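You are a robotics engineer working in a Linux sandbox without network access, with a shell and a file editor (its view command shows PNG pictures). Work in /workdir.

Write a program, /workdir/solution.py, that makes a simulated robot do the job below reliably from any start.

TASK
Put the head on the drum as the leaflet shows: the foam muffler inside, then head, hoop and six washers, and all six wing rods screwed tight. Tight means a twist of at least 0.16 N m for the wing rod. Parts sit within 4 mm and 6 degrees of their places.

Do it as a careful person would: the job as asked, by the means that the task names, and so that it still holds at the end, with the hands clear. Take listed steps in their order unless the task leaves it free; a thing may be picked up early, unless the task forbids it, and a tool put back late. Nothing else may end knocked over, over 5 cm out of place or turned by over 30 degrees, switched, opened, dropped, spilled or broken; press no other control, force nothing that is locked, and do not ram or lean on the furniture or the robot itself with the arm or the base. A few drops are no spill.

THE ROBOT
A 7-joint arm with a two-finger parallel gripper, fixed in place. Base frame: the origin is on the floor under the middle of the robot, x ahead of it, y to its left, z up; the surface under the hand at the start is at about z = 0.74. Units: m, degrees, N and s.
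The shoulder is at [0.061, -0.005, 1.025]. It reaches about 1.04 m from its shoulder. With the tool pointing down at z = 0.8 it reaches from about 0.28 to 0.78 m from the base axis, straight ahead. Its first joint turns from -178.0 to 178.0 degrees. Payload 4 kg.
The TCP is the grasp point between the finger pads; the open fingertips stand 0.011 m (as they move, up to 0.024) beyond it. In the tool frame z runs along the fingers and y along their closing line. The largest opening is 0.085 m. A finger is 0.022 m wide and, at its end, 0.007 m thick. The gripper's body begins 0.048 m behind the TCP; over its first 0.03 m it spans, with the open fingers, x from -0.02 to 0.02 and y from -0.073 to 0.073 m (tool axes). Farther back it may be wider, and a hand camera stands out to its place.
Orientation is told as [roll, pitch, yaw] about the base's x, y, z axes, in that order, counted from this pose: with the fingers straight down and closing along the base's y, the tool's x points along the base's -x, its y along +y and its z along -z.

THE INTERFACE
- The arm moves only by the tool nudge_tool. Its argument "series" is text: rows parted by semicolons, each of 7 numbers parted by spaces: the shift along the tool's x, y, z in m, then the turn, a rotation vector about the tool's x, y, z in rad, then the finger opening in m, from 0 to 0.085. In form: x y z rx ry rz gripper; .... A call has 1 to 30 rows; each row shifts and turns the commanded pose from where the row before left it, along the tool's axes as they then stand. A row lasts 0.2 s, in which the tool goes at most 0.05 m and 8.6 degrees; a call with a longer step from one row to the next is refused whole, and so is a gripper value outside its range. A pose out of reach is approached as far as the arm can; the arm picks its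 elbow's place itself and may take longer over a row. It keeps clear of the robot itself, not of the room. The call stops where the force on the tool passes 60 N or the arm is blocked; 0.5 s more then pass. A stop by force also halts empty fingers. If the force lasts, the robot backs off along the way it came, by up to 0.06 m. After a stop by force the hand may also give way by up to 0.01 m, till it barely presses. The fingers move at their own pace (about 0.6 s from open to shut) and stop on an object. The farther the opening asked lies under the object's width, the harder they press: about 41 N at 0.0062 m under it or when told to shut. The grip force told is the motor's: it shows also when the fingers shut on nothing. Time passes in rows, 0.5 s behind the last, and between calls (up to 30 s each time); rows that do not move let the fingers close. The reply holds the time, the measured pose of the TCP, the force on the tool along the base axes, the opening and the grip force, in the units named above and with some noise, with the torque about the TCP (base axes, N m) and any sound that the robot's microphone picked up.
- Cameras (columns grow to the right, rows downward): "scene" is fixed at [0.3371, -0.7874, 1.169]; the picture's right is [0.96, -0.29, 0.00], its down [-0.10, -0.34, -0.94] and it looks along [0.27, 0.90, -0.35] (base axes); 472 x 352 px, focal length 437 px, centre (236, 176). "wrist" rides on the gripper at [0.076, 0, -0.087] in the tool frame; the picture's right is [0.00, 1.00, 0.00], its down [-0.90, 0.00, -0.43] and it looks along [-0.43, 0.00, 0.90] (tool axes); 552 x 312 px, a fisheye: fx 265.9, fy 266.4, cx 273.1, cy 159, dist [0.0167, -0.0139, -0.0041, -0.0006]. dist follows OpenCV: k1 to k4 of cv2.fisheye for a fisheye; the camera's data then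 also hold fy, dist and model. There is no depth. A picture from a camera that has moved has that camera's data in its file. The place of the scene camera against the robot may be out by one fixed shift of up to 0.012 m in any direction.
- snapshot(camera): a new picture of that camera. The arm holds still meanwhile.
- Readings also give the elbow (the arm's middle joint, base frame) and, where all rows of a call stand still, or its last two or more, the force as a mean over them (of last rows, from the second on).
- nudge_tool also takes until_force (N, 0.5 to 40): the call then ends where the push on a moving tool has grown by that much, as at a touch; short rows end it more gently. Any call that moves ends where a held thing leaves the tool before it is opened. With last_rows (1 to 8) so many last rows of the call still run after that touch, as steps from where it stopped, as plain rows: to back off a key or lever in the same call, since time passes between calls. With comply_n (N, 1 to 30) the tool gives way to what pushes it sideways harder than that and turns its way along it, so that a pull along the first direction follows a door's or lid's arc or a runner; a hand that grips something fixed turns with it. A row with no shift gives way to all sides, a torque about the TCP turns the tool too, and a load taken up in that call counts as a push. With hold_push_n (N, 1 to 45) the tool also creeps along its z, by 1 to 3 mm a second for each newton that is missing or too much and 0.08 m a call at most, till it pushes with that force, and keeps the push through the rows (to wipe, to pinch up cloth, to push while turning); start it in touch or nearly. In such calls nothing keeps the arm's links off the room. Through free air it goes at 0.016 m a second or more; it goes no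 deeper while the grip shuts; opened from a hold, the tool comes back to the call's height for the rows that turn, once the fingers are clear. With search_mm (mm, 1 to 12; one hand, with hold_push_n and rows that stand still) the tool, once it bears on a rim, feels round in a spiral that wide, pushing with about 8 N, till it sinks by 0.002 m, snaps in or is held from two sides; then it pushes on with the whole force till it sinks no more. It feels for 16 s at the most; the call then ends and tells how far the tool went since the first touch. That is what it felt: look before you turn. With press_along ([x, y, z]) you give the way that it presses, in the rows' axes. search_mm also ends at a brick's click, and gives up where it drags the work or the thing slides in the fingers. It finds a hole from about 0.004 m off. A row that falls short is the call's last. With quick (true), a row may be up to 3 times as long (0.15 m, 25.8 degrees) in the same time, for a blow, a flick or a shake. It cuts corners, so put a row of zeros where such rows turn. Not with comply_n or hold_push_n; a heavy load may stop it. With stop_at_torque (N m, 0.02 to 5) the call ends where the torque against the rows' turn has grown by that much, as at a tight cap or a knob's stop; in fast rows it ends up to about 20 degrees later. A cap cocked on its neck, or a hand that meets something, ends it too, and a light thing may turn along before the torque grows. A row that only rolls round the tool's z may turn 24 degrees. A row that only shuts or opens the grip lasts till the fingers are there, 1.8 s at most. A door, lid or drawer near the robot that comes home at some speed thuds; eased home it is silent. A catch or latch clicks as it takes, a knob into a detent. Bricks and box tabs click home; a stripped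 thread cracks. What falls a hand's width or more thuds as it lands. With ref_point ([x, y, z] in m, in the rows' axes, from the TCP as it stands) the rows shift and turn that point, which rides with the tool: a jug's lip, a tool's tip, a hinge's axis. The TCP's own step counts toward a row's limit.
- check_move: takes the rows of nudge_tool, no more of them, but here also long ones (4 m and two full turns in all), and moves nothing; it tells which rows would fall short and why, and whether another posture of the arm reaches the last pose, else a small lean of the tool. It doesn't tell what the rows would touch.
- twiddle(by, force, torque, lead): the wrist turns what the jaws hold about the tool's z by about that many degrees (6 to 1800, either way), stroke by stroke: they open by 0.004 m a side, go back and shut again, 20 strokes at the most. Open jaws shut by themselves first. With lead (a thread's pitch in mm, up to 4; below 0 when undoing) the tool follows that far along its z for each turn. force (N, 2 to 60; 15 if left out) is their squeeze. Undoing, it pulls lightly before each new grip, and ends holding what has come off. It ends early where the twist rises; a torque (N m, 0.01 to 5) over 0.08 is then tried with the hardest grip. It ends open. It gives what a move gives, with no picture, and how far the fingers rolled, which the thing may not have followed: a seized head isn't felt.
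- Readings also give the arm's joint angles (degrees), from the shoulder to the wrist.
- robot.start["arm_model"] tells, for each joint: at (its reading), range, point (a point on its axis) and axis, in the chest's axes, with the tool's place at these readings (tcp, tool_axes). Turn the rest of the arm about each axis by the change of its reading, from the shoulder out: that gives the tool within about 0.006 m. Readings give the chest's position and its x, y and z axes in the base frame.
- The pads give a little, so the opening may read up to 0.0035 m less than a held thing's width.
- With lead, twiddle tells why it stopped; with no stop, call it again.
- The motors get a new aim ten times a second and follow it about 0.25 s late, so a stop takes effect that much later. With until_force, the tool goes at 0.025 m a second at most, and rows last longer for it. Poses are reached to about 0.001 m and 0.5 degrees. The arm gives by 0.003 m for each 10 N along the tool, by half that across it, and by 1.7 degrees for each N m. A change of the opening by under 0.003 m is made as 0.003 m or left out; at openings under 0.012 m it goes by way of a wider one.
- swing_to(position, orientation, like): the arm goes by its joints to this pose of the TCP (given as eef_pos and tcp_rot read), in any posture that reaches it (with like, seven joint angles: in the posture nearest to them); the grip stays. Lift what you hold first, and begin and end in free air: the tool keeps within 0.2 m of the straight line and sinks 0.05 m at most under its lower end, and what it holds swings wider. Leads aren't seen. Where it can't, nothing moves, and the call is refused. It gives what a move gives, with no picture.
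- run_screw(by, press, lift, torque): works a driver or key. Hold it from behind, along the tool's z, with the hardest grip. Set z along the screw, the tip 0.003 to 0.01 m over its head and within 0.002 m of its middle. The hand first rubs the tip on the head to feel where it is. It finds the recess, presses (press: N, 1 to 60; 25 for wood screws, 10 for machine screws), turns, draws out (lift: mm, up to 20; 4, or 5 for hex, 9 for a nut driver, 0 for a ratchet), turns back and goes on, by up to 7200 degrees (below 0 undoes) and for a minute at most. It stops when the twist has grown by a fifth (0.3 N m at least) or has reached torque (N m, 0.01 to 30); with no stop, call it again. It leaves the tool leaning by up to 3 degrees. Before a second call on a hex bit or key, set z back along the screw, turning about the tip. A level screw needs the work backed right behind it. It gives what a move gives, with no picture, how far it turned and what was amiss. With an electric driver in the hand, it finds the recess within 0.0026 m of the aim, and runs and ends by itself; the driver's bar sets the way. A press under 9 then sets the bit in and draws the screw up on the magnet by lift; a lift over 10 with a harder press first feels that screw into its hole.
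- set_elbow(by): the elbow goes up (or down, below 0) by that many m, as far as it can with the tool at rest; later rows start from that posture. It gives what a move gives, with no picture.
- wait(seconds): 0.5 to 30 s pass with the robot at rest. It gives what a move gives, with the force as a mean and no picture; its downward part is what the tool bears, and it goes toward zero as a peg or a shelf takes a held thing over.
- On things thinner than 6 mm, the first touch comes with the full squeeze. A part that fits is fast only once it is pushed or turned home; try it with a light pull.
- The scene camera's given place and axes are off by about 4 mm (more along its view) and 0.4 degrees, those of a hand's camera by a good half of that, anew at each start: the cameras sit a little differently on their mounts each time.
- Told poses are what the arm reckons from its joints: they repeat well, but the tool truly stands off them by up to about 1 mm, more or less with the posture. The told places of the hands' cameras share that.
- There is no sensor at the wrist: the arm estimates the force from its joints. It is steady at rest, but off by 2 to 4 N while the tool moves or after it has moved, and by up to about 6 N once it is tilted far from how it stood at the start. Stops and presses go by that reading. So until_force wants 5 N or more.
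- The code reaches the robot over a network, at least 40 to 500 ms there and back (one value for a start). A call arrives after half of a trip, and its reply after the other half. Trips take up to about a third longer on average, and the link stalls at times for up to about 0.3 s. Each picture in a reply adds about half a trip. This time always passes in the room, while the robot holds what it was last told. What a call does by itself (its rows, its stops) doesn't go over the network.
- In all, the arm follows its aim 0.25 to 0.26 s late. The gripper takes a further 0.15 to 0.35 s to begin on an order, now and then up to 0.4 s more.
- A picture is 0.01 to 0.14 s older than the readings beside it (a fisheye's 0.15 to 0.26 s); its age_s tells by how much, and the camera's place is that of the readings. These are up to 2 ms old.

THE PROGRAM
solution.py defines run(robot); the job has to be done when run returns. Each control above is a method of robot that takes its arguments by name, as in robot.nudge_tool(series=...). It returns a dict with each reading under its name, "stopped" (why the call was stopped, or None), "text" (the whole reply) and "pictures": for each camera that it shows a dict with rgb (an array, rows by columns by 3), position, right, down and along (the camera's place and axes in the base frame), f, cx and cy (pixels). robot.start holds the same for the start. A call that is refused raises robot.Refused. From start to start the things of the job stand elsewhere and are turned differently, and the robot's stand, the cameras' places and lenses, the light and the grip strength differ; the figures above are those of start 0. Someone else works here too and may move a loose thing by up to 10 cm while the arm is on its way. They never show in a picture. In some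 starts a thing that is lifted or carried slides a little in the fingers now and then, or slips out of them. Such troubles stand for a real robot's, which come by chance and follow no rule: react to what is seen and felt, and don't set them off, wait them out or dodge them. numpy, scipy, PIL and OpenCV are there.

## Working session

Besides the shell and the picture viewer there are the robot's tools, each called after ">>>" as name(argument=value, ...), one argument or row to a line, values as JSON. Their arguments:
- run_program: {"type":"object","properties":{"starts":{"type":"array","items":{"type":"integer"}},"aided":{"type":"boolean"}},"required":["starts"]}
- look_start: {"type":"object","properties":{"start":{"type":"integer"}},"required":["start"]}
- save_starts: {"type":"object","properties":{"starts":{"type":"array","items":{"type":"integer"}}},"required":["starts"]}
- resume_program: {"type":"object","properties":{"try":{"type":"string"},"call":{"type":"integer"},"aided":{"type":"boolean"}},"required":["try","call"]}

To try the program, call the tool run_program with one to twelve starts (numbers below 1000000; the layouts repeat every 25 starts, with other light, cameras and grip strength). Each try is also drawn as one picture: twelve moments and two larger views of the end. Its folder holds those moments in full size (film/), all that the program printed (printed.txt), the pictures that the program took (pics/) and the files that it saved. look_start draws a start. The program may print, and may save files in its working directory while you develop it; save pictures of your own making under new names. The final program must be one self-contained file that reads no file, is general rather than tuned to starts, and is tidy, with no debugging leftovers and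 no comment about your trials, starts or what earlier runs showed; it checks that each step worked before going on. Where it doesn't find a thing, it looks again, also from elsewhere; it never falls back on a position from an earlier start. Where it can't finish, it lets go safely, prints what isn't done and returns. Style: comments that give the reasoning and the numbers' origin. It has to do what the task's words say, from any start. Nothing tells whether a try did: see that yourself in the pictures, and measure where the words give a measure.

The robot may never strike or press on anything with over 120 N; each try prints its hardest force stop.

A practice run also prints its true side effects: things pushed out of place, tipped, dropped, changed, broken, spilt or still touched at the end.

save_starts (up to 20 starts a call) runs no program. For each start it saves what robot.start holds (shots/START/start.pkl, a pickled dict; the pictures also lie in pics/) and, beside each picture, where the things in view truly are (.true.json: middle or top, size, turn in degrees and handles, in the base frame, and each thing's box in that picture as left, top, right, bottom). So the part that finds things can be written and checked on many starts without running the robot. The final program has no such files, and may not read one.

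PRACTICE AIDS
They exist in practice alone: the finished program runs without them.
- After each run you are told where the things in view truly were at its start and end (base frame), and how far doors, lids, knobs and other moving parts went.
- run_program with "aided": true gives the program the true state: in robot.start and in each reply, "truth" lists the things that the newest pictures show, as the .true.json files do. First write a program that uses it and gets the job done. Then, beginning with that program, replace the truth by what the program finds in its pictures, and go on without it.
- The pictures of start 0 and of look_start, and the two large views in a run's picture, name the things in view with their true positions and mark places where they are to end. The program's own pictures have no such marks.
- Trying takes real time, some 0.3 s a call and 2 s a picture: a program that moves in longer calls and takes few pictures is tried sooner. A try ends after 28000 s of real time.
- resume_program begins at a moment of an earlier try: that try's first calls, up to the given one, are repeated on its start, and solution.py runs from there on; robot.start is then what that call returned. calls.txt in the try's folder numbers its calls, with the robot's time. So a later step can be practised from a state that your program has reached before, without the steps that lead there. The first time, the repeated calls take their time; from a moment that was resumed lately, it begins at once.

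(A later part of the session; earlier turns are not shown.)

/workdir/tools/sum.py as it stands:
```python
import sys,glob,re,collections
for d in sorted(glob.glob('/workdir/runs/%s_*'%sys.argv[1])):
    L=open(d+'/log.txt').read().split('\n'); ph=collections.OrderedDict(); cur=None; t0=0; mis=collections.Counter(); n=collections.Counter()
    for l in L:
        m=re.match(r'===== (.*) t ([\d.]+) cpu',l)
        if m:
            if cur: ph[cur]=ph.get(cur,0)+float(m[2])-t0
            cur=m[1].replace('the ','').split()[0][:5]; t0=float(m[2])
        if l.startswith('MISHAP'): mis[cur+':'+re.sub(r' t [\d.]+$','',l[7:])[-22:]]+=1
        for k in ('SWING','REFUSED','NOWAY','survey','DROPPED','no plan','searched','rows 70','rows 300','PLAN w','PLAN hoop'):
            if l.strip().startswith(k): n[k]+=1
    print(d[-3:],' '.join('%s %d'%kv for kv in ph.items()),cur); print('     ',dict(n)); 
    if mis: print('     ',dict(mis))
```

>>> run_program(
  starts=[336,342,346,349,351,353,354,356,357,359,362,363],
  aided=true,
)

```text
start 336: the program ran to its end; ended at 2108 s after 1270 calls; force stops 0; side effects: none; picture: runs/042_start336/film.png
truly, at the start (base frame, m): drum head middle [0.73, 0.21, 0.794], turned -90.0 degrees; foam muffler middle [0.576, -0.185, 0.784], turned -90.0 degrees; sleeve washer middle [0.566, -0.265, 0.773], turned -90.0 degrees; drum hoop middle [0.733, -0.38, 0.769], turned -90.0 degrees; sleeve washer middle [0.566, -0.31, 0.773], turned -90.0 degrees; sleeve washer middle [0.566, -0.4, 0.773], turned -90.0 degrees; sleeve washer middle [0.566, -0.355, 0.773], turned -90.0 degrees; sleeve washer middle [0.566, -0.445, 0.773], turned -90.0 degrees; sleeve washer middle [0.566, -0.49, 0.773], turned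 -90.0 degrees; wing rod middle [0.491, 0.361, 0.747], turned -28.0 degrees; wing rod middle [0.566, 0.32, 0.79], turned 0.0 degrees; wing rod middle [0.474, 0.262, 0.747], turned -44.0 degrees; wing rod middle [0.665, 0.062, 0.761], turned 34.0 degrees; wing rod middle [0.484, 0.113, 0.747], turned -103.0 degrees; wing rod middle [0.566, 0.132, 0.79], turned 0.0 degrees; drum work board middle [0.708, -0.085, 0.769], turned -90.0 degrees
truly, at the end (base frame, m): drum head middle [0.742, -0.09, 0.824], turned -105.0 degrees; sleeve washer middle [0.863, -0.089, 0.831], turned -97.0 degrees; drum hoop middle [0.743, -0.09, 0.829], turned -90.0 degrees; sleeve washer middle [0.802, 0.016, 0.831], turned 11.0 degrees; sleeve washer middle [0.621, -0.09, 0.831], turned -61.0 degrees; sleeve washer middle [0.681, 0.015, 0.831], turned -103.0 degrees; sleeve washer middle [0.682, -0.195, 0.831], turned -5.0 degrees; sleeve washer middle [0.803, -0.194, 0.831], turned -112.0 degrees; wing rod middle [0.803, -0.194, 0.835], turned -118.0 degrees; wing rod middle [0.682, -0.195, 0.835], turned -122.0 degrees; wing rod middle [0.802, 0.016, 0.835], turned 64.0 degrees; wing rod middle [0.681, 0.015, 0.835], turned 80.0 degrees; wing rod middle [0.621, -0.09, 0.835], turned 114.0 degrees; wing rod middle [0.863, -0.089, 0.835], turned -94.0 degrees; drum shell middle [0.742, -0.09, 0.791], turned -90.0 degrees; drum work board middle [0.708, -0.085, 0.769], turned -90.0 degrees
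The head is on the drum, and all six rods are tight.

start 342: the program ran to its end; ended at 2957 s after 1715 calls; force stops 0; side effects: none; picture: runs/042_start342/film.png
truly, at the start (base frame, m): drum head middle [0.68, 0.26, 0.794], turned -90.0 degrees; foam muffler middle [0.508, -0.136, 0.784], turned -45.0 degrees; sleeve washer middle [0.516, -0.215, 0.773], turned -90.0 degrees; drum hoop middle [0.683, -0.33, 0.769], turned -90.0 degrees; sleeve washer middle [0.516, -0.26, 0.773], turned -90.0 degrees; sleeve washer middle [0.516, -0.35, 0.773], turned -90.0 degrees; sleeve washer middle [0.516, -0.305, 0.773], turned -90.0 degrees; sleeve washer middle [0.516, -0.395, 0.773], turned -90.0 degrees; sleeve washer middle [0.516, -0.44, 0.773], turned -90.0 degrees; wing rod middle [0.436, 0.238, 0.747], turned 99.0 degrees; wing rod middle [0.421, 0.384, 0.747], turned 43.0 degrees; wing rod middle [0.484, 0.447, 0.749], turned -101.0 degrees; wing rod middle [0.615, 0.123, 0.761], turned -90.0 degrees; wing rod middle [0.45, 0.292, 0.747], turned 143.0 degrees; wing rod middle [0.516, 0.182, 0.79], turned 0.0 degrees; purple towel middle [0.486, 0.523, 0.76], its own corners [[0.472, 0.439, 0.743], [0.41, 0.508, 0.745], [0.387, 0.658, 0.719], [0.663, 0.58, 0.748]], 35% lying open
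truly, at the end (base frame, m): drum head middle [0.693, -0.038, 0.824], turned -112.0 degrees; sleeve washer middle [0.813, -0.036, 0.831], turned -65.0 degrees; drum hoop middle [0.693, -0.038, 0.829], turned -29.0 degrees; sleeve washer middle [0.751, 0.068, 0.831], turned -4.0 degrees; sleeve washer middle [0.571, -0.04, 0.831], turned -43.0 degrees; sleeve washer middle [0.63, 0.066, 0.831], turned -160.0 degrees; sleeve washer middle [0.633, -0.144, 0.831], turned -17.0 degrees; sleeve washer middle [0.754, -0.142, 0.831], turned -104.0 degrees; wing rod middle [0.754, -0.142, 0.835], turned 80.0 degrees; wing rod middle [0.571, -0.04, 0.835], turned 102.0 degrees; wing rod middle [0.629, 0.066, 0.835], turned 84.0 degrees; wing rod middle [0.633, -0.144, 0.835], turned 77.0 degrees; wing rod middle [0.75, 0.068, 0.835], turned 103.0 degrees; wing rod middle [0.812, -0.036, 0.835], turned -106.0 degrees; drum shell middle [0.691, -0.038, 0.791], turned -89.0 degrees; drum work board middle [0.658, -0.035, 0.769], turned -90.0 degrees
The head is on the drum, and all six rods are tight.

start 346: the program ran to its end; ended at 2859 s after 1439 calls; force stops 0; side effects: none; picture: runs/042_start346/film.png
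truly, at the start (base frame, m): drum head middle [0.68, 0.46, 0.794], turned -90.0 degrees; foam muffler middle [0.533, 0.067, 0.784], turned -89.0 degrees; sleeve washer middle [0.516, -0.015, 0.773], turned -90.0 degrees; drum hoop middle [0.683, -0.13, 0.769], turned -90.0 degrees; sleeve washer middle [0.516, -0.06, 0.773], turned -90.0 degrees; sleeve washer middle [0.516, -0.15, 0.773], turned -90.0 degrees; sleeve washer middle [0.516, -0.105, 0.773], turned -90.0 degrees; sleeve washer middle [0.516, -0.195, 0.773], turned -90.0 degrees; sleeve washer middle [0.516, -0.24, 0.773], turned -90.0 degrees; wing rod middle [0.49, 0.606, 0.747], turned -40.0 degrees; wing rod middle [0.462, 0.485, 0.747], turned -128.0 degrees; wing rod middle [0.465, 0.422, 0.75], turned -82.0 degrees; wing rod middle [0.475, 0.041, 0.752], turned -101.0 degrees; wing rod middle [0.516, 0.476, 0.79], turned 0.0 degrees; wing rod middle [0.631, 0.322, 0.761], turned -55.0 degrees; drum work board middle [0.658, 0.165, 0.769], turned -90.0 degrees
truly, at the end (base frame, m): drum head middle [0.691, 0.167, 0.824], turned -95.0 degrees; sleeve washer middle [0.812, 0.176, 0.831], turned -45.0 degrees; drum hoop middle [0.691, 0.168, 0.829], turned -86.0 degrees; sleeve washer middle [0.744, 0.276, 0.831], turned 41.0 degrees; sleeve washer middle [0.57, 0.159, 0.831], turned -81.0 degrees; sleeve washer middle [0.623, 0.268, 0.831], turned -81.0 degrees; sleeve washer middle [0.638, 0.059, 0.831], turned -21.0 degrees; sleeve washer middle [0.759, 0.067, 0.831], turned -111.0 degrees; wing rod middle [0.638, 0.058, 0.835], turned 123.0 degrees; wing rod middle [0.57, 0.158, 0.835], turned 151.0 degrees; wing rod middle [0.743, 0.276, 0.835], turned -100.0 degrees; wing rod middle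 [0.811, 0.176, 0.835], turned -79.0 degrees; wing rod middle [0.758, 0.067, 0.835], turned -86.0 degrees; wing rod middle [0.622, 0.267, 0.835], turned 129.0 degrees; drum shell middle [0.69, 0.167, 0.791], turned -86.0 degrees; drum work board middle [0.658, 0.165, 0.769], turned -90.0 degrees
The head is on the drum, and all six rods are tight.

start 349: the program ran to its end; ended at 2447 s after 1434 calls; force stops 0; side effects: none; picture: runs/042_start349/film.png
truly, at the start (base frame, m): drum head middle [0.73, 0.31, 0.794], turned -90.0 degrees; foam muffler middle [0.512, -0.097, 0.777], turned 150.0 degrees; sleeve washer middle [0.566, -0.165, 0.773], turned -90.0 degrees; drum hoop middle [0.733, -0.28, 0.769], turned -90.0 degrees; sleeve washer middle [0.566, -0.21, 0.773], turned -90.0 degrees; sleeve washer middle [0.566, -0.3, 0.773], turned -90.0 degrees; sleeve washer middle [0.566, -0.255, 0.773], turned -90.0 degrees; sleeve washer middle [0.566, -0.345, 0.773], turned -90.0 degrees; sleeve washer middle [0.566, -0.39, 0.773], turned -90.0 degrees; wing rod middle [0.539, 0.366, 0.772], turned -63.0 degrees; wing rod middle [0.555, 0.473, 0.746], turned 142.0 degrees; wing rod middle [0.45, 0.42, 0.747], turned -24.0 degrees; wing rod middle [0.633, 0.169, 0.761], turned -8.0 degrees; wing rod middle [0.457, 0.234, 0.747], turned 108.0 degrees; wing rod middle [0.511, 0.215, 0.751], turned -176.0 degrees; purple towel middle [0.536, 0.573, 0.761], its own corners [[0.524, 0.488, 0.744], [0.46, 0.558, 0.745], [0.437, 0.708, 0.719], [0.713, 0.63, 0.748]], 35% lying open
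truly, at the end (base frame, m): drum head middle [0.741, 0.013, 0.824], turned -111.0 degrees; sleeve washer middle [0.862, 0.018, 0.831], turned -126.0 degrees; drum hoop middle [0.742, 0.013, 0.829], turned -28.0 degrees; sleeve washer middle [0.798, 0.12, 0.831], turned -62.0 degrees; sleeve washer middle [0.621, 0.009, 0.831], turned -56.0 degrees; sleeve washer middle [0.677, 0.116, 0.831], turned -88.0 degrees; sleeve washer middle [0.685, -0.094, 0.831], turned 11.0 degrees; sleeve washer middle [0.806, -0.089, 0.831], turned -117.0 degrees; wing rod middle [0.797, 0.12, 0.835], turned -110.0 degrees; wing rod middle [0.805, -0.089, 0.835], turned -82.0 degrees; wing rod middle [0.62, 0.009, 0.835], turned -58.0 degrees; wing rod middle [0.684, -0.094, 0.835], turned 51.0 degrees; wing rod middle [0.676, 0.116, 0.835], turned -107.0 degrees; wing rod middle [0.862, 0.018, 0.835], turned 18.0 degrees; drum shell middle [0.741, 0.013, 0.791], turned -88.0 degrees; drum work board middle [0.708, 0.015, 0.769], turned -90.0 degrees
At 606 s, the fingers missed a thing. Getting clear to try again.
At 642 s, the fingers missed a thing. Getting clear to try again.
The head is on the drum, and all six rods are tight.

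start 351: the program ran to its end; ended at 2884 s after 1589 calls; force stops 0; side effects: none; picture: runs/042_start351/film.png
truly, at the start (base frame, m): drum head middle [0.68, 0.31, 0.794], turned -90.0 degrees; foam muffler middle [0.457, -0.088, 0.77], turned 141.0 degrees; sleeve washer middle [0.516, -0.165, 0.773], turned -90.0 degrees; drum hoop middle [0.683, -0.28, 0.769], turned -90.0 degrees; sleeve washer middle [0.516, -0.21, 0.773], turned -90.0 degrees; sleeve washer middle [0.516, -0.3, 0.773], turned -90.0 degrees; sleeve washer middle [0.516, -0.255, 0.773], turned -90.0 degrees; sleeve washer middle [0.516, -0.345, 0.773], turned -90.0 degrees; sleeve washer middle [0.516, -0.39, 0.773], turned -90.0 degrees; wing rod middle [0.455, 0.215, 0.747], turned -97.0 degrees; wing rod middle [0.478, 0.351, 0.748], turned -152.0 degrees; wing rod middle [0.556, 0.491, 0.747], turned -57.0 degrees; wing rod middle [0.541, 0.171, 0.761], turned 158.0 degrees; wing rod middle [0.449, 0.316, 0.747], turned -130.0 degrees; wing rod middle [0.537, 0.222, 0.789], turned -25.0 degrees; drum work board middle [0.658, 0.015, 0.769], turned -90.0 degrees
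truly, at the end (base frame, m): drum head middle [0.686, 0.014, 0.824], turned -105.0 degrees; sleeve washer middle [0.806, 0.017, 0.831], turned -75.0 degrees; drum hoop middle [0.686, 0.013, 0.829], turned -88.0 degrees; sleeve washer middle [0.743, 0.12, 0.831], turned -11.0 degrees; sleeve washer middle [0.564, 0.01, 0.831], turned -63.0 degrees; sleeve washer middle [0.622, 0.117, 0.831], turned -121.0 degrees; sleeve washer middle [0.628, -0.093, 0.831], turned -25.0 degrees; sleeve washer middle [0.749, -0.09, 0.831], turned -113.0 degrees; wing rod middle [0.806, 0.017, 0.835], turned -73.0 degrees; wing rod middle [0.742, 0.12, 0.835], turned -79.0 degrees; wing rod middle [0.621, 0.116, 0.835], turned -92.0 degrees; wing rod middle [0.748, -0.09, 0.835], turned 98.0 degrees; wing rod middle [0.564, 0.01, 0.835], turned -57.0 degrees; wing rod middle [0.627, -0.093, 0.835], turned -84.0 degrees; drum shell middle [0.685, 0.013, 0.791], turned -88.0 degrees; drum work board middle [0.658, 0.015, 0.769], turned -90.0 degrees
At 808 s, the fingers missed a thing. Getting clear to try again.
At 1154 s, the fingers missed a thing. Getting clear to try again.
At 1182 s, the fingers missed a thing. Getting clear to try again.
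At 1207 s, the fingers missed a thing. Getting clear to try again.
The head is on the drum, and all six rods are tight.

start 353: the program ran to its end; ended at 2720 s after 1520 calls; force stops 0; side effects: none; picture: runs/042_start353/film.png
truly, at the start (base frame, m): drum head middle [0.68, 0.46, 0.794], turned -90.0 degrees; foam muffler middle [0.428, 0.034, 0.77], turned -19.0 degrees; sleeve washer middle [0.516, -0.015, 0.773], turned -90.0 degrees; drum hoop middle [0.683, -0.13, 0.769], turned -90.0 degrees; sleeve washer middle [0.516, -0.06, 0.773], turned -90.0 degrees; sleeve washer middle [0.516, -0.15, 0.773], turned -90.0 degrees; sleeve washer middle [0.516, -0.105, 0.773], turned -90.0 degrees; sleeve washer middle [0.516, -0.195, 0.773], turned -90.0 degrees; sleeve washer middle [0.516, -0.24, 0.773], turned -90.0 degrees; wing rod middle [0.516, 0.429, 0.79], turned 0.0 degrees; wing rod middle [0.446, 0.451, 0.747], turned 155.0 degrees; wing rod middle [0.449, 0.387, 0.747], turned 144.0 degrees; wing rod middle [0.57, 0.31, 0.761], turned -153.0 degrees; wing rod middle [0.477, 0.586, 0.747], turned -14.0 degrees; wing rod middle [0.516, 0.382, 0.79], turned 0.0 degrees; drum shell middle [0.693, 0.165, 0.791], turned -90.0 degrees
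truly, at the end (base frame, m): drum head middle [0.69, 0.168, 0.824], turned -75.0 degrees; sleeve washer middle [0.811, 0.177, 0.831], turned -72.0 degrees; drum hoop middle [0.691, 0.168, 0.829], turned -26.0 degrees; sleeve washer middle [0.743, 0.277, 0.831], turned -28.0 degrees; sleeve washer middle [0.57, 0.159, 0.831], turned -67.0 degrees; sleeve washer middle [0.622, 0.268, 0.831], turned -104.0 degrees; sleeve washer middle [0.638, 0.059, 0.831], turned -20.0 degrees; sleeve washer middle [0.759, 0.068, 0.831], turned -108.0 degrees; wing rod middle [0.622, 0.268, 0.835], turned -66.0 degrees; wing rod middle [0.758, 0.068, 0.835], turned -162.0 degrees; wing rod middle [0.742, 0.277, 0.835], turned -100.0 degrees; wing rod middle [0.569, 0.158, 0.835], turned 46.0 degrees; wing rod middle [0.637, 0.059, 0.835], turned -102.0 degrees; wing rod middle [0.811, 0.177, 0.835], turned -78.0 degrees; drum shell middle [0.69, 0.168, 0.791], turned -86.0 degrees; drum work board middle [0.658, 0.165, 0.769], turned -90.0 degrees
At 583 s, the move was stopped: stopped in row 1: the held thing left the tool; the commanded pose is now the measured one. Getting clear to try again.
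At 994 s, the move was stopped: stopped in row 9: the held thing left the tool; the commanded pose is now the measured one. Getting clear to try again.
The head is on the drum, and all six rods are tight.

start 354: the program ran to its end; ended at 2363 s after 1396 calls; force stops 0; side effects: none; picture: runs/042_start354/film.png
truly, at the start (base frame, m): drum head middle [0.68, 0.26, 0.794], turned -90.0 degrees; foam muffler middle [0.43, -0.14, 0.77], turned -128.0 degrees; sleeve washer middle [0.516, -0.215, 0.773], turned -90.0 degrees; drum hoop middle [0.683, -0.33, 0.769], turned -90.0 degrees; sleeve washer middle [0.516, -0.26, 0.773], turned -90.0 degrees; sleeve washer middle [0.516, -0.35, 0.773], turned -90.0 degrees; sleeve washer middle [0.516, -0.305, 0.773], turned -90.0 degrees; sleeve washer middle [0.516, -0.395, 0.773], turned -90.0 degrees; sleeve washer middle [0.516, -0.44, 0.773], turned -90.0 degrees; wing rod middle [0.466, 0.284, 0.747], turned 128.0 degrees; wing rod middle [0.387, 0.275, 0.747], turned 131.0 degrees; wing rod middle [0.369, 0.395, 0.747], turned 179.0 degrees; wing rod middle [0.525, 0.115, 0.79], turned -82.0 degrees; wing rod middle [0.491, 0.426, 0.747], turned -123.0 degrees; wing rod middle [0.551, 0.166, 0.761], turned 9.0 degrees; drum work board middle [0.658, -0.035, 0.769], turned -90.0 degrees
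truly, at the end (base frame, m): drum head middle [0.693, -0.038, 0.824], turned -113.0 degrees; sleeve washer middle [0.814, -0.037, 0.831], turned -69.0 degrees; drum hoop middle [0.693, -0.038, 0.829], turned -29.0 degrees; sleeve washer middle [0.752, 0.068, 0.831], turned -60.0 degrees; sleeve washer middle [0.572, -0.039, 0.831], turned -68.0 degrees; sleeve washer middle [0.631, 0.066, 0.831], turned -118.0 degrees; sleeve washer middle [0.633, -0.143, 0.831], turned 16.0 degrees; sleeve washer middle [0.755, -0.142, 0.831], turned -105.0 degrees; wing rod middle [0.813, -0.036, 0.835], turned -106.0 degrees; wing rod middle [0.754, -0.142, 0.835], turned -115.0 degrees; wing rod middle [0.752, 0.068, 0.835], turned 82.0 degrees; wing rod middle [0.631, 0.066, 0.835], turned -96.0 degrees; wing rod middle [0.633, -0.143, 0.835], turned -132.0 degrees; wing rod middle [0.571, -0.039, 0.835], turned 133.0 degrees; drum shell middle [0.692, -0.038, 0.791], turned -89.0 degrees; drum work board middle [0.658, -0.035, 0.769], turned -90.0 degrees
The head is on the drum, and all six rods are tight.

start 356: the program ran to its end; ended at 2579 s after 1241 calls; force stops 0; side effects: none; picture: runs/042_start356/film.png
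truly, at the start (base frame, m): drum head middle [0.806, -0.226, 0.794], turned -135.0 degrees; foam muffler middle [0.534, -0.172, 0.77], turned 3.0 degrees; sleeve washer middle [0.354, -0.446, 0.773], turned -135.0 degrees; drum hoop middle [0.391, -0.646, 0.769], turned -135.0 degrees; sleeve washer middle [0.322, -0.478, 0.773], turned -135.0 degrees; sleeve washer middle [0.259, -0.542, 0.773], turned -135.0 degrees; sleeve washer middle [0.291, -0.51, 0.773], turned -135.0 degrees; sleeve washer middle [0.227, -0.573, 0.773], turned -135.0 degrees; sleeve washer middle [0.195, -0.605, 0.773], turned -135.0 degrees; wing rod middle [0.594, -0.083, 0.747], turned 108.0 degrees; wing rod middle [0.71, 0.017, 0.747], turned -68.0 degrees; wing rod middle [0.735, -0.066, 0.79], turned -45.0 degrees; wing rod middle [0.602, -0.199, 0.79], turned -45.0 degrees; wing rod middle [0.661, -0.071, 0.747], turned -87.0 degrees; wing rod middle [0.591, -0.15, 0.747], turned 104.0 degrees; drum work board middle [0.582, -0.419, 0.769], turned -135.0 degrees
truly, at the end (base frame, m): drum head middle [0.602, -0.44, 0.824], turned -155.0 degrees; sleeve washer middle [0.691, -0.522, 0.831], turned -110.0 degrees; drum hoop middle [0.603, -0.44, 0.829], turned -73.0 degrees; sleeve washer middle [0.718, -0.404, 0.831], turned -64.0 degrees; sleeve washer middle [0.514, -0.357, 0.831], turned -117.0 degrees; sleeve washer middle [0.63, -0.321, 0.831], turned -139.0 degrees; sleeve washer middle [0.487, -0.475, 0.831], turned -80.0 degrees; sleeve washer middle [0.576, -0.557, 0.831], turned 179.0 degrees; wing rod middle [0.486, -0.475, 0.835], turned -166.0 degrees; wing rod middle [0.575, -0.557, 0.835], turned 30.0 degrees; wing rod middle [0.718, -0.403, 0.835], turned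 -102.0 degrees; wing rod middle [0.514, -0.357, 0.835], turned -93.0 degrees; wing rod middle [0.629, -0.321, 0.835], turned 66.0 degrees; wing rod middle [0.691, -0.521, 0.835], turned -126.0 degrees; drum shell middle [0.602, -0.439, 0.791], turned -133.0 degrees; drum work board middle [0.582, -0.419, 0.769], turned -135.0 degrees
The head is on the drum, and all six rods are tight.

start 357: the program ran to its end; ended at 2278 s after 1329 calls; force stops 0; side effects: none; picture: runs/042_start357/film.png
truly, at the start (base frame, m): drum head middle [0.68, 0.36, 0.794], turned -90.0 degrees; foam muffler middle [0.42, -0.031, 0.77], turned -150.0 degrees; sleeve washer middle [0.516, -0.115, 0.773], turned -90.0 degrees; drum hoop middle [0.683, -0.23, 0.769], turned -90.0 degrees; sleeve washer middle [0.516, -0.16, 0.773], turned -90.0 degrees; sleeve washer middle [0.516, -0.25, 0.773], turned -90.0 degrees; sleeve washer middle [0.516, -0.205, 0.773], turned -90.0 degrees; sleeve washer middle [0.516, -0.295, 0.773], turned -90.0 degrees; sleeve washer middle [0.516, -0.34, 0.773], turned -90.0 degrees; wing rod middle [0.351, 0.466, 0.747], turned 124.0 degrees; wing rod middle [0.427, 0.502, 0.747], turned -82.0 degrees; wing rod middle [0.419, 0.338, 0.747], turned 20.0 degrees; wing rod middle [0.591, 0.219, 0.761], turned 68.0 degrees; wing rod middle [0.463, 0.396, 0.747], turned -135.0 degrees; wing rod middle [0.516, 0.282, 0.79], turned 0.0 degrees
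truly, at the end (base frame, m): drum head middle [0.692, 0.065, 0.824], turned -112.0 degrees; sleeve washer middle [0.812, 0.071, 0.831], turned -73.0 degrees; drum hoop middle [0.692, 0.065, 0.829], turned -87.0 degrees; sleeve washer middle [0.747, 0.172, 0.831], turned -10.0 degrees; sleeve washer middle [0.571, 0.059, 0.831], turned -69.0 degrees; sleeve washer middle [0.626, 0.167, 0.831], turned -129.0 degrees; sleeve washer middle [0.636, -0.043, 0.831], turned -25.0 degrees; sleeve washer middle [0.757, -0.037, 0.831], turned -114.0 degrees; wing rod middle [0.57, 0.059, 0.835], turned 127.0 degrees; wing rod middle [0.625, 0.167, 0.835], turned 122.0 degrees; wing rod middle [0.635, -0.043, 0.835], turned 85.0 degrees; wing rod middle [0.756, -0.037, 0.835], turned 87.0 degrees; wing rod middle [0.746, 0.173, 0.835], turned -76.0 degrees; wing rod middle [0.812, 0.071, 0.835], turned -85.0 degrees; drum shell middle [0.691, 0.065, 0.791], turned -87.0 degrees; drum work board middle [0.658, 0.065, 0.769], turned -90.0 degrees
The head is on the drum, and all six rods are tight.

start 359: the program ran to its end; ended at 2654 s after 1469 calls; force stops 0; side effects: none; picture: runs/042_start359/film.png
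truly, at the start (base frame, m): drum head middle [0.68, 0.31, 0.794], turned -90.0 degrees; foam muffler middle [0.423, -0.115, 0.77], turned 67.0 degrees; sleeve washer middle [0.516, -0.165, 0.773], turned -90.0 degrees; drum hoop middle [0.683, -0.28, 0.769], turned -90.0 degrees; sleeve washer middle [0.516, -0.21, 0.773], turned -90.0 degrees; sleeve washer middle [0.516, -0.3, 0.773], turned -90.0 degrees; sleeve washer middle [0.516, -0.255, 0.773], turned -90.0 degrees; sleeve washer middle [0.516, -0.345, 0.773], turned -90.0 degrees; sleeve washer middle [0.516, -0.39, 0.773], turned -90.0 degrees; wing rod middle [0.383, 0.371, 0.747], turned -85.0 degrees; wing rod middle [0.438, 0.248, 0.747], turned -139.0 degrees; wing rod middle [0.484, 0.429, 0.749], turned 159.0 degrees; wing rod middle [0.472, 0.166, 0.747], turned -173.0 degrees; wing rod middle [0.569, 0.479, 0.747], turned 132.0 degrees; wing rod middle [0.516, 0.232, 0.79], turned 0.0 degrees; drum work board middle [0.658, 0.015, 0.769], turned -90.0 degrees
truly, at the end (base frame, m): drum head middle [0.692, 0.017, 0.824], turned -108.0 degrees; sleeve washer middle [0.813, 0.014, 0.831], turned -72.0 degrees; drum hoop middle [0.692, 0.016, 0.829], turned -91.0 degrees; sleeve washer middle [0.754, 0.119, 0.831], turned -13.0 degrees; sleeve washer middle [0.571, 0.018, 0.831], turned -61.0 degrees; sleeve washer middle [0.633, 0.122, 0.831], turned -123.0 degrees; sleeve washer middle [0.629, -0.088, 0.831], turned -23.0 degrees; sleeve washer middle [0.75, -0.09, 0.831], turned -120.0 degrees; wing rod middle [0.754, 0.119, 0.835], turned 38.0 degrees; wing rod middle [0.57, 0.018, 0.835], turned -120.0 degrees; wing rod middle [0.629, -0.088, 0.835], turned 94.0 degrees; wing rod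 middle [0.633, 0.122, 0.835], turned 145.0 degrees; wing rod middle [0.75, -0.09, 0.835], turned 66.0 degrees; wing rod middle [0.812, 0.014, 0.835], turned -90.0 degrees; drum shell middle [0.691, 0.016, 0.791], turned -91.0 degrees; drum work board middle [0.658, 0.015, 0.769], turned -90.0 degrees
The head is on the drum, and all six rods are tight.

start 362: the program ran to its end; ended at 3060 s after 1392 calls; force stops 0; side effects: none; picture: runs/042_start362/film.png
truly, at the start (base frame, m): drum head middle [0.68, 0.16, 0.794], turned -90.0 degrees; foam muffler middle [0.432, -0.23, 0.77], turned -162.0 degrees; sleeve washer middle [0.516, -0.315, 0.773], turned -90.0 degrees; drum hoop middle [0.683, -0.43, 0.769], turned -90.0 degrees; sleeve washer middle [0.516, -0.36, 0.773], turned -90.0 degrees; sleeve washer middle [0.516, -0.45, 0.773], turned -90.0 degrees; sleeve washer middle [0.516, -0.405, 0.773], turned -90.0 degrees; sleeve washer middle [0.516, -0.495, 0.773], turned -90.0 degrees; sleeve washer middle [0.516, -0.54, 0.773], turned -90.0 degrees; wing rod middle [0.399, 0.254, 0.747], turned 82.0 degrees; wing rod middle [0.405, 0.136, 0.747], turned 61.0 degrees; wing rod middle [0.472, 0.28, 0.747], turned -173.0 degrees; wing rod middle [0.567, 0.013, 0.761], turned -27.0 degrees; wing rod middle [0.458, 0.148, 0.747], turned -29.0 degrees; wing rod middle [0.516, 0.082, 0.79], turned 0.0 degrees; drum work board middle [0.658, -0.135, 0.769], turned -90.0 degrees
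truly, at the end (base frame, m): drum head middle [0.691, -0.139, 0.824], turned -127.0 degrees; sleeve washer middle [0.812, -0.142, 0.831], turned -77.0 degrees; drum hoop middle [0.691, -0.139, 0.829], turned -92.0 degrees; sleeve washer middle [0.754, -0.036, 0.831], turned 6.0 degrees; sleeve washer middle [0.57, -0.136, 0.831], turned -52.0 degrees; sleeve washer middle [0.633, -0.033, 0.831], turned -126.0 degrees; sleeve washer middle [0.628, -0.242, 0.831], turned -15.0 degrees; sleeve washer middle [0.749, -0.245, 0.831], turned -104.0 degrees; wing rod middle [0.627, -0.242, 0.835], turned -96.0 degrees; wing rod middle [0.748, -0.245, 0.835], turned 87.0 degrees; wing rod middle [0.633, -0.032, 0.835], turned 47.0 degrees; wing rod middle [0.754, -0.036, 0.835], turned 104.0 degrees; wing rod middle [0.569, -0.135, 0.835], turned -72.0 degrees; wing rod middle [0.811, -0.142, 0.835], turned -114.0 degrees; drum shell middle [0.69, -0.139, 0.791], turned -92.0 degrees; drum work board middle [0.658, -0.135, 0.769], turned -90.0 degrees
The head is on the drum, and all six rods are tight.

start 363: the program ran to its end; ended at 2359 s after 1395 calls; force stops 0; side effects: none; picture: runs/042_start363/film.png
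truly, at the start (base frame, m): drum head middle [0.68, 0.46, 0.794], turned -90.0 degrees; foam muffler middle [0.437, 0.048, 0.77], turned 75.0 degrees; sleeve washer middle [0.516, -0.015, 0.773], turned -90.0 degrees; drum hoop middle [0.683, -0.13, 0.769], turned -90.0 degrees; sleeve washer middle [0.516, -0.06, 0.773], turned -90.0 degrees; sleeve washer middle [0.516, -0.15, 0.773], turned -90.0 degrees; sleeve washer middle [0.516, -0.105, 0.773], turned -90.0 degrees; sleeve washer middle [0.516, -0.195, 0.773], turned -90.0 degrees; sleeve washer middle [0.516, -0.24, 0.773], turned -90.0 degrees; wing rod middle [0.459, 0.454, 0.746], turned 143.0 degrees; wing rod middle [0.459, 0.589, 0.747], turned 31.0 degrees; wing rod middle [0.455, 0.513, 0.747], turned -95.0 degrees; wing rod middle [0.455, 0.335, 0.747], turned -72.0 degrees; wing rod middle [0.458, 0.422, 0.747], turned -90.0 degrees; wing rod middle [0.516, 0.382, 0.79], turned 0.0 degrees; drum work board middle [0.658, 0.165, 0.769], turned -90.0 degrees
truly, at the end (base frame, m): drum head middle [0.691, 0.169, 0.824], turned -103.0 degrees; sleeve washer middle [0.811, 0.175, 0.831], turned -96.0 degrees; drum hoop middle [0.691, 0.168, 0.829], turned -87.0 degrees; sleeve washer middle [0.745, 0.276, 0.831], turned -18.0 degrees; sleeve washer middle [0.569, 0.161, 0.831], turned -66.0 degrees; sleeve washer middle [0.624, 0.269, 0.831], turned -111.0 degrees; sleeve washer middle [0.636, 0.06, 0.831], turned -8.0 degrees; sleeve washer middle [0.756, 0.067, 0.831], turned -114.0 degrees; wing rod middle [0.744, 0.276, 0.835], turned -70.0 degrees; wing rod middle [0.635, 0.06, 0.835], turned 63.0 degrees; wing rod middle [0.756, 0.067, 0.835], turned -102.0 degrees; wing rod middle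 [0.623, 0.269, 0.835], turned -51.0 degrees; wing rod middle [0.569, 0.161, 0.835], turned -60.0 degrees; wing rod middle [0.81, 0.175, 0.835], turned -79.0 degrees; drum shell middle [0.69, 0.168, 0.791], turned -87.0 degrees; drum work board middle [0.658, 0.165, 0.769], turned -90.0 degrees
The head is on the drum, and all six rods are tight.
```

```bash
cd /workdir; python3 tools/sum.py 042 | cut -c1-200 | head -40; grep -h -i "twist" runs/042_*/log.txt | head -5; grep -h -i -o "crack[a-z]*\|thud[a-z]*" runs/042_*/log.txt runs/042_*/calls.txt | sort | uniq -c
```

```text
336 findi 80 muffl 69 head 63 stand 268 drawi 32 measu 8 hoop 45 washe 193 start 597 tight 703 pushi 45 DONE
      {'survey': 1, 'PLAN w': 11, 'PLAN hoop': 1}
342 findi 135 muffl 83 head 68 stand 824 drawi 34 measu 9 hoop 44 washe 278 start 669 tight 760 pushi 46 DONE
      {'survey': 5, 'PLAN w': 13, 'SWING': 1, 'PLAN hoop': 1}
346 findi 102 muffl 95 head 82 stand 542 drawi 40 measu 11 hoop 53 washe 249 start 835 tight 798 pushi 48 DONE
      {'survey': 1, 'PLAN w': 14, 'no plan': 1, 'PLAN hoop': 1}
349 findi 71 muffl 89 head 67 stand 520 drawi 31 measu 8 hoop 41 washe 238 start 641 tight 690 pushi 45 DONE
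      {'survey': 1, 'PLAN w': 16, 'no plan': 1, 'SWING': 1, 'PLAN hoop': 1}
      {'stand:fingers missed a thing': 2}
351 findi 81 muffl 173 head 70 stand 761 drawi 35 measu 9 hoop 126 washe 217 start 685 tight 679 pushi 43 DONE
      {'survey': 1, 'no plan': 3, 'PLAN w': 17, 'SWING': 2, 'PLAN hoop': 4}
      {'stand:fingers missed a thing': 1, 'hoop:fingers missed a thing': 3}
353 findi 91 muffl 81 head 70 stand 684 drawi 34 measu 9 hoop 97 washe 228 start 654 tight 710 pushi 56 DONE
      {'survey': 2, 'PLAN w': 16, 'DROPPED': 2, 'SWING': 1, 'PLAN hoop': 3}
      {'stand:s now the measured one': 1, 'hoop:s now the measured one': 1}
354 findi 115 muffl 76 head 65 stand 440 drawi 31 measu 8 hoop 66 washe 213 start 617 tight 686 pushi 40 DONE
      {'survey': 1, 'PLAN w': 14, 'no plan': 1, 'SWING': 1, 'PLAN hoop': 2}
356 findi 104 muffl 95 head 85 stand 293 drawi 42 measu 10 hoop 57 washe 282 start 742 tight 804 pushi 58 DONE
      {'survey': 1, 'PLAN w': 10, 'PLAN hoop': 1}
357 findi 69 muffl 84 head 70 stand 361 drawi 31 measu 8 hoop 41 washe 221 start 655 tight 688 pushi 43 DONE
      {'survey': 1, 'PLAN w': 12, 'PLAN hoop': 1}
359 findi 127 muffl 79 head 69 stand 632 drawi 34 measu 8 hoop 43 washe 205 start 643 tight 767 pushi 43 DONE
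      {'survey': 1, 'no plan': 3, 'PLAN w': 15, 'SWING': 2, 'PLAN hoop': 1}
362 findi 158 muffl 100 head 86 stand 584 drawi 44 measu 12 hoop 59 washe 267 start 832 tight 858 pushi 54 DONE
      {'survey': 1, 'PLAN w': 13, 'SWING': 1, 'PLAN hoop': 1}
363 findi 76 muffl 77 head 63 stand 453 drawi 29 measu 7 hoop 41 washe 232 start 637 tight 689 pushi 49 DONE
      {'survey': 1, 'PLAN w': 14, 'SWING': 1, 'PLAN hoop': 1}
      twist -0.16 0.09
      twist 0.24 0.06
      twist 0.44 0.03
      twist 0.45 0.16
      twist 0.38 0.15
```

```bash
cd /workdir && for s in 349 351; do echo == $s; grep -n -B7 "MISHAP" runs/042_start$s/log.txt | cut -c1-210; done
```

```text
== 349
120-hole 2 shot 66 t 571.5 cpu 59
121-      rod [-143  263  790] hole 2 tilt 0 m 123 s 0.81 err [-0.8 -0.2 -0.5] tilt 0 yaw -0
122-study shot 69 t 591.0 cpu 61
123-      rod [-154  457  747] hole None tilt 87 m 407 s 0.59 err [-0.9 -1.3  1. ] tilt 89 yaw 1
124-PLAN w 0.032 lean 19 theta 90 cam -1.0 way [0. 0. 1.] inner [-0.0065 -0.      0.0225] hole 3 heading -15 crowded cpu 62
125-   down floor 0.0000 off [ 0.0009 -0.0008 -0.0011] | p [0.5796 0.4906 0.7691] err [ 0.9 -0.8  2.9] F [ 1.3 -1.2  2.9] op 0.0408 0.4 q [ 35  77   0  24 -18  82  20] t 601.4  
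126-   shut | p [0.5809 0.4898 0.77  ] err [ 2.2 -1.6  3.8] F [ 3.5 -0.5  2.7] op 0.0 28.9 q [ 35  77   0  24 -18  82  20] t 602.8  
127:MISHAP the fingers missed a thing t 606.0
128-study shot 72 t 626.3 cpu 64
129-      rod [-163  462  747] hole None tilt 96 m 385 s 0.46 err [-0.7 -0.7  0.9] tilt 90 yaw -1
130-PLAN w 0.032 lean 9 theta 105 cam -1.0 way [0. 0. 1.] inner [-0.0005  0.      0.0214] hole None heading 162 crowded cpu 68
131-   down floor 0.0005 off [0.0005 0.0004 0.0067] | p [0.5574 0.4959 0.7721] err [0. 0. 0.] F [ 0.  -0.1  2.2] op 0.0408 0.2 q [ 47  63   8  54 -13  55  22] t 639.2 STOP stopped in row 8: the force on the too
132:MISHAP the fingers missed a thing t 642.4
== 351
156-hole 2 shot 77 t 760.5 cpu 84
157-      rod [-141  264  789] hole 2 tilt 0 m 125 s 0.92 err [-1.1 -1.8 -0.5] tilt 0 yaw -0
158-study shot 80 t 791.0 cpu 87
159-      rod [-250   81  750] hole None tilt 92 m 416 s 0.52 err [-1.2 -2.3  2.6] tilt 96 yaw 2
160-PLAN w 0.0045 lean 6 theta 90 cam -1.0 way [0. 0. 1.] inner [ 0.0395 -0.      0.0184] hole None heading 56  cpu 89
161-   down floor 0.0029 off [ 0.0001 -0.0001  0.0001] | p [0.4146 0.0845 0.7686] err [ 0.1 -0.1  0.1] F [ 1.6 -1.3 -0.3] op 0.0152 0.1 q [ -1  35 -17 127  35  15  91] t 804.2  
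162-   shut | p [0.4146 0.0846 0.7696] err [0.1 0.  1.1] F [ 1.7 -0.3  1.6] op 0.0 25.6 q [ -1  35 -18 127  35  16  91] t 805.5  
163:MISHAP the fingers missed a thing t 808.5
--
223-===== the hoop t 1131.6 cpu 115
224-   round 0.72 0.78 [ 0.68   -0.2797  0.7671] tilt 0.8
225-  located hoop shot 107 [ 0.0248 -0.2929  0.768 ] true-model [ 3.7 -0.2  0. ] tilt 0/0.0 yaw 0.6 | free 0.78 [ 0.6  0.1 -0.9] tilt 0.8
226-hoop miss 298.4
227-PLAN hoop 0.007 False
228-   down floor 0.0080 off [-0.0005 -0.0003 -0.0004] | p [ 0.6799 -0.1736  0.7861] err [-0.5 -0.3 -0.4] F [ 1.  -1.3 -0.4] op 0.0264 0.1 q [-13  60   7  57  -7  63  19] t 1149.7  
229-   shut | p [ 0.6807 -0.1745  0.7885] err [ 0.3 -1.2  2. ] F [ 1.9 -1.9  1.4] op 0.0029 30.8 q [-13  59   7  57  -7  64  19] t 1151.2  
230:MISHAP the fingers missed a thing t 1154.2
231-   round 0.73 0.80 [ 0.6792 -0.2793  0.7671] tilt 0.8
232-  located hoop shot 109 [ 0.0241 -0.2923  0.768 ] true-model [ 3.3 -0.8  0. ] tilt 0/0.0 yaw 0.9 | free 0.80 [ 0.5 -0.1 -0.9] tilt 0.8
233-hoop miss 298.5
234-PLAN hoop 0.007 False
235-   down floor 0.0080 off [-0.0002 -0.0001 -0.0007] | p [ 0.6802 -0.1728  0.7858] err [-0.2 -0.1 -0.7] F [ 1.9 -0.5  1.9] op 0.026 0.1 q [-14  60   5  57  -5  64  17] t 1177.4  
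236-   shut | p [ 0.6808 -0.1738  0.7886] err [ 0.4 -1.1  2.1] F [ 2.1 -1.4  3.4] op 0.0029 30.8 q [-14  60   5  57  -5  64  18] t 1178.7  
237:MISHAP the fingers missed a thing t 1181.5
238-   round 0.76 0.77 [ 0.6788 -0.2782  0.7671] tilt 0.7
239-  located hoop shot 111 [ 0.0237 -0.2913  0.768 ] true-model [ 3.7 -0.8  0. ] tilt 0/0.0 yaw 0.3 | free 0.77 [ 0.5 -0.  -0.9] tilt 0.7
240-hoop miss 298.2
241-PLAN hoop 0.007 False
242-   down floor 0.0080 off [-0.0005  0.0002 -0.0008] | p [ 0.6803 -0.1715  0.7857] err [-0.5  0.2 -0.8] F [ 1.2 -1.8 -0.3] op 0.0264 0.0 q [-14  60   3  57  -3  63  16] t 1202.6  
243-   shut | p [ 0.681  -0.1723  0.7887] err [ 0.2 -0.6  2.2] F [ 0.4 -1.8  2.7] op 0.0029 30.4 q [-14  59   4  57  -3  63  16] t 1203.9  
244:MISHAP the fingers missed a thing t 1206.9
```

```bash
cd /workdir && cat src/i_plan.py | sed -n 1,200p
```

```text
# ---------------------------------------------------------------------------- planning grasps

class Hold:
    """A way to take a thing: the tool's pose, the thing's width between the pads, the opening to come in
    with, the way out, the thing's pose and its bulk as balls, the opening to shut to, and how far the
    opening may then read off the width."""

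    def __init__(self, p, R, width, opening, way, thing_p, thing_R, balls, squeeze=0.0, slack=0.004):
        self.p, self.R, self.width, self.opening, self.way = p, R, width, opening, way
        self.balls, self.squeeze, self.slack, self.crowded = balls, squeeze, slack, False
        self.inner_p, self.inner_R = R.T @ (thing_p - p), R.T @ thing_R

    def load(self):
        return np.column_stack([self.inner_p + self.balls[:, :3] @ self.inner_R.T, self.balls[:, 3]])

    def tool_pose(self, p, R):
        """Where the tool has to be for the thing to have this pose."""
        axes = R @ self.inner_R.T
        return p - axes @ self.inner_p, axes

    def thing_pose(self, p, R):
        return p + R @ self.inner_p, R @ self.inner_R


def patch(half, low, high):
    return np.array([(u, s) for u in np.arange(0.0005 - half, half, 0.001) for s in np.arange(low, high, 0.001)])


class Face:
    """Where the pads can bear on a small thing: the width between them, the turns of the closing line about
    the thing's z, the face as points (a millimetre apart, across and along that z), how many of them make
    a sure hold, and points that the pads must stay off. `origin` and `axes` may replace the thing's frame."""

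    def __init__(self, width, rolls, points, enough, off_limits=np.zeros((0, 2)), origin=(0, 0, 0), axes=np.eye(3)):
        self.width, self.rolls, self.points, self.enough = width, rolls, points, enough
        self.off_limits, self.origin, self.axes = off_limits, origin, axes

    def holds(self, thing):
        """Tool poses that put the pads on this face and point downward: the places, the axes, how sure each
        hold is (up to 1), and a number shared by those with the same axes."""
        shifts = np.array([(x, z) for x in np.arange(-0.012, 0.0121, 0.002) for z in np.arange(-0.012, 0.0121, 0.001)])
        p, R, middle = thing.p + thing.R @ self.origin, thing.R @ self.axes, self.points.mean(0)
        found = []
        for roll, swing in product(self.rolls, range(-180, 180, 15)):
            axes = R @ turn(UP, roll - 90) @ turn([0, 1, 0], swing)
            if axes[2, 2] > -0.4 or abs(axes[2, 1]) > 0.45:
                continue
            c, s = heading(swing)[:2]

            def covered(plane):
                across, along = ((plane - middle) @ [[c, s], [-s, c]]).T
                return ((np.abs(across - shifts[:, :1]) < 0.011) & (along < shifts[:, 1:])).sum(1)

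            sure = np.minimum(covered(self.points) / self.enough, 1) * (covered(self.off_limits) == 0)
            for (x, z), value in zip(shifts[sure > 0.65], sure[sure > 0.65]):
                tcp = p + R[:, 2] * middle[1] + axes @ [x, 0, z - tip_reach(self.width)]
                # Of equally sure holds, those in the middle of the pads forgive most.
                found.append((tcp, axes, value - 5 * abs(x) - 2 * abs(z - 0.006), roll * 1000 + swing))
        return [np.array(column) for column in zip(*found)]


# A rod can be taken by its wing's ends or flats, by its shank or, as a last resort, from wing to tip.
ENDS = Face(0.032, [0, 180], patch(0.0035, -0.0045, 0.004), 50)
FLATS = Face(0.007, [90, 270], patch(0.015, -0.0065, 0.006), 150, patch(0.006, 0.012, 0.024))
SHANK = Face(0.0045, range(0, 360, 15), patch(0.005, 0.026, 0.054), 250, patch(0.008, 0.0, 0.025))
LENGTH = Face(0.065, [90, 270], patch(0.002, -0.0015, 0.002), 24, origin=(0, 0, 0.0255), axes=turn([1, 0, 0], 90))
# A washer can be taken by its round side, or from its top to its stem.
ROUND_SIDE = Face(0.016, range(0, 360, 15), patch(0.002, -0.004, 0.0045), 32)
HEIGHT = Face(0.012, [90, 270], patch(0.003, -0.003, 0.003), 36, origin=(0, 0, 0.0015), axes=turn([1, 0, 0], 90))


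def small_holds(thing, faces, fixed, loose, arm, upright):
    """Holds on a rod or a washer that the hand can reach and leave, best first. `fixed` solids must not be
    touched, but the fingertips may go down to a floor; `loose` ones are avoided where that can be. With
    `upright`, holds count less the more the tool would have to lean to stand the thing up."""
    options = []
    for face in faces:
        columns = face.holds(thing)
        if not columns:
            continue
        opening = max(face.width + 0.008, 0.015)
        hand = hand_shape(opening)
        fine = clearance(columns[0], columns[1], hand_shape(face.width)[TIP_CORNERS], fixed) > -0.0002
        places, axes, sure, group = [column[fine] for column in columns]
        if not len(places):
            continue
        room = clearance(places + UP * 0.003, axes, hand, fixed)
        elbow_room = clearance(places + UP * 0.003, axes, hand, loose)
        lean = np.degrees(np.arccos(np.minimum(-axes[:, 2, 2], 1)))
        merit = 3 * sure + 700 * np.minimum(room, 0.003) + 600 * np.clip(elbow_room, -0.003, 0.003) - (lean / 50) ** 2
        if upright:
            merit -= (np.degrees(np.arccos(np.clip(axes[:, :, 2] @ thing.axis, -1, 1))) / 55) ** 2
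            merit += 0.7 * (axes[:, :, 0] @ thing.axis > -0.3)         # the camera sees the tip
        merit[room < 0.0012] = -np.inf
        for g in np.unique(group):
            i = np.flatnonzero(group == g)[np.argmax(merit[group == g])]
            if np.isfinite(merit[i]):
                options.append((merit[i], places[i], axes[i], face.width, opening, elbow_room[i]))
    lying = clearance(thing.p, thing.R, thing.BALLS, fixed)
    for merit, p, R, width, opening, elbow_room in sorted(options, key=lambda option: -option[0]):
        if not arm.reaches(p, R):
            continue
        for way in [UP] if thing.hole is not None else [UP, -R[:, 2], unit(UP - 3 * at(R[:, 2], 0))]:
            path = np.array([way * d for d in (0.008, 0.016, 0.025, 0.035, 0.05)]
                            + [way * 0.05 + UP * h for h in (0.02, 0.05)])
            if clearance(p + path, R, hand_shape(opening), fixed).min() > 0.001 \
                    and clearance(p + path, R, hand_shape(opening), loose).min() > min(elbow_room, 0.001) - 0.001 \
                    and clearance(thing.p + path, thing.R, thing.BALLS, fixed).min() > min(lying, 0) - 0.001 \
                    and arm.reaches(p + path[-2], R):
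                hold = Hold(p, R, width, opening, way, thing.p, thing.R, thing.BALLS)
                hold.crowded = elbow_room < 0
                yield hold
                break


def ranked(holds, fixed, arm, least_gap):
    """Of (cost, hold) pairs, the holds that the hand can come in to and lift from, best first."""
    options = []
    for cost, hold in holds:
        path = hold.p + np.outer([0, 0.012, 0.025, 0.05], hold.way)
        gap = clearance(path, hold.R, hand_shape(hold.opening), fixed).min()
        postures = arm.postures(hold.p, hold.R) if gap > least_gap else []
        if postures and arm.reaches(path[-1], hold.R):
            options.append((cost + 4000 * max(0.008 - gap, 0) + arm.strain(postures[0]), len(options), hold))
    return [hold for *_, hold in sorted(options)]


def muffler_holds(p, R):
    """(Cost, hold) pairs for the muffler: across its round side or, where it lies, across its ends."""
    balls = np.array([(0, 0, z, 0.029) for z in (-0.015, 0.015)])
    slants = [(0, 0)] + list(product((15, 30, 45, 60, 70), (0, 180)))
    for yaw, (lean, roll) in product(bearing(R[:, 2]) + np.arange(0, 360, 15), slants):
        axes = tool(yaw, lean, roll)
        along = abs(axes[:, 1] @ R[:, 2])
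        if (along < 0.1 or along > 0.99) and (lean < 50 or abs(R[2, 2]) < 0.5):
            # The pads bear over the middle of a lying muffler and on the upper half of a standing one.
            tcp = p - axes[:, 2] * 0.008 + R[:, 2] * R[2, 2] * 0.006
            width = 0.055 if along < 0.1 else 0.061
            yield 0.3 * lean, Hold(tcp, axes, width, width + 0.02, UP, p, R, balls, width - 0.017)


def drooping(balls, edge, angles):
    """The balls of a thing that is held by its edge, hanging down from there by each of these angles."""
    return np.vstack([np.column_stack([edge + (balls[:, :3] - edge) @ turn(np.cross(edge, UP), droop).T, balls[:, 3]])
                      for droop in angles])


def head_holds(p, R):
    """(Cost, hold) pairs for the head: one pad 10 mm under its ring and one on top. The hand's body keeps
    off the table only if the fingers point down a little; the head tips into line as they shut."""
    balls = drooping(balls_of(np.vstack([ring(0.1, -0.007), ring(0.05, -0.007, n=12)]), 0.008), 0.107 * heading(180),
                     (0, 23, 46))       # only friction keeps it level; if it slides, it ends up held by its ring's wall
    for azimuth in range(0, 360, 4):
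        for dip in (23, 30):
            under = p + R @ (-0.107 * heading(azimuth) - 0.013 * UP)
            across = R @ (np.sin(np.radians(dip)) * heading(azimuth) + np.cos(np.radians(dip)) * UP)
            for side in (1, -1):
                axes = R @ tool(azimuth, 90 - dip, 90 * side)
                tcp, up = under + across * 0.009 + axes[:, 2] * (0.01 - tip_reach(0.018)), axes[:, 1] * side
                held = tcp + 0.0045 * up + 0.1195 * axes[:, 2], frame(up, np.cross(up, axes[:, 2]))
                yield 10 * (dip - 23), Hold(tcp, axes, 0.014, 0.036, -axes[:, 2], *held, balls, slack=0.01)


def hoop_holds(p, R, floor):
    """(Cost, hold) pairs for the hoop: from above, on its wall between two ears, best where that lies highest.
    16 mm under its top, the wall steps out by 4 mm into a skirt. The hoop's weight would pry a weak grip off
    the bare wall, so the pads go down to the skirt if the floor inside the hoop lets them."""
    balls = balls_of(np.vstack([ring(0.105, -0.006), six()]), 0.01)
    for azimuth in range(30, 360, 60):
        room = (p + R @ (0.104 * heading(azimuth)))[2] + 0.0145 - floor
        depth, width = (min(room, 0.022), 0.007) if room > 0.0195 else (0.012, 0.003)
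        wall = R @ ((0.103 + width / 2) * heading(azimuth) + UP * (0.016 - depth + tip_reach(width)))
        for side in (90, -90):
            yield -8000 * wall[2] - 4000 * depth, Hold(p + wall, R @ tool(azimuth + side), width, 0.026, R[:, 2], p, R,
                                                       drooping(balls, 0.105 * heading(azimuth), (0, 12)))


def best_placing(hold, poses, solids, arm, least_gap):
    """Of the thing's poses (cost, place, axes), the number of the one that the hand can best bring it down to
    and let go at; None if there is none."""
    options = []
    for k, (cost, p, R) in enumerate(poses):
        p, R = hold.tool_pose(p, R)
        gap = clearance(p + np.outer([0, 0.02], UP), R, hand_shape(hold.opening), solids).min()
        if gap > least_gap:
            # The last joint is near its limit when the camera is on the robot's side of the tool.
            inward = -unit(at(p, 0)) @ R[:, 0]
            options.append((cost + 4000 * max(0.008 - gap, 0) + 10 * inward, k, p, R))
    found, start = [], (arm.postures(hold.p, hold.R) + [arm.q])[0]
    for cost, k, p, R in sorted(options, key=lambda option: option[0]):
        postures = arm.postures(p, R)
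        if postures and arm.reaches(p + UP * 0.04, R):
            found.append((cost + min(arm.strain(q, start) for q in postures), k))
            if len(found) == 25:
                break
    return min(found)[1] if found else None
```

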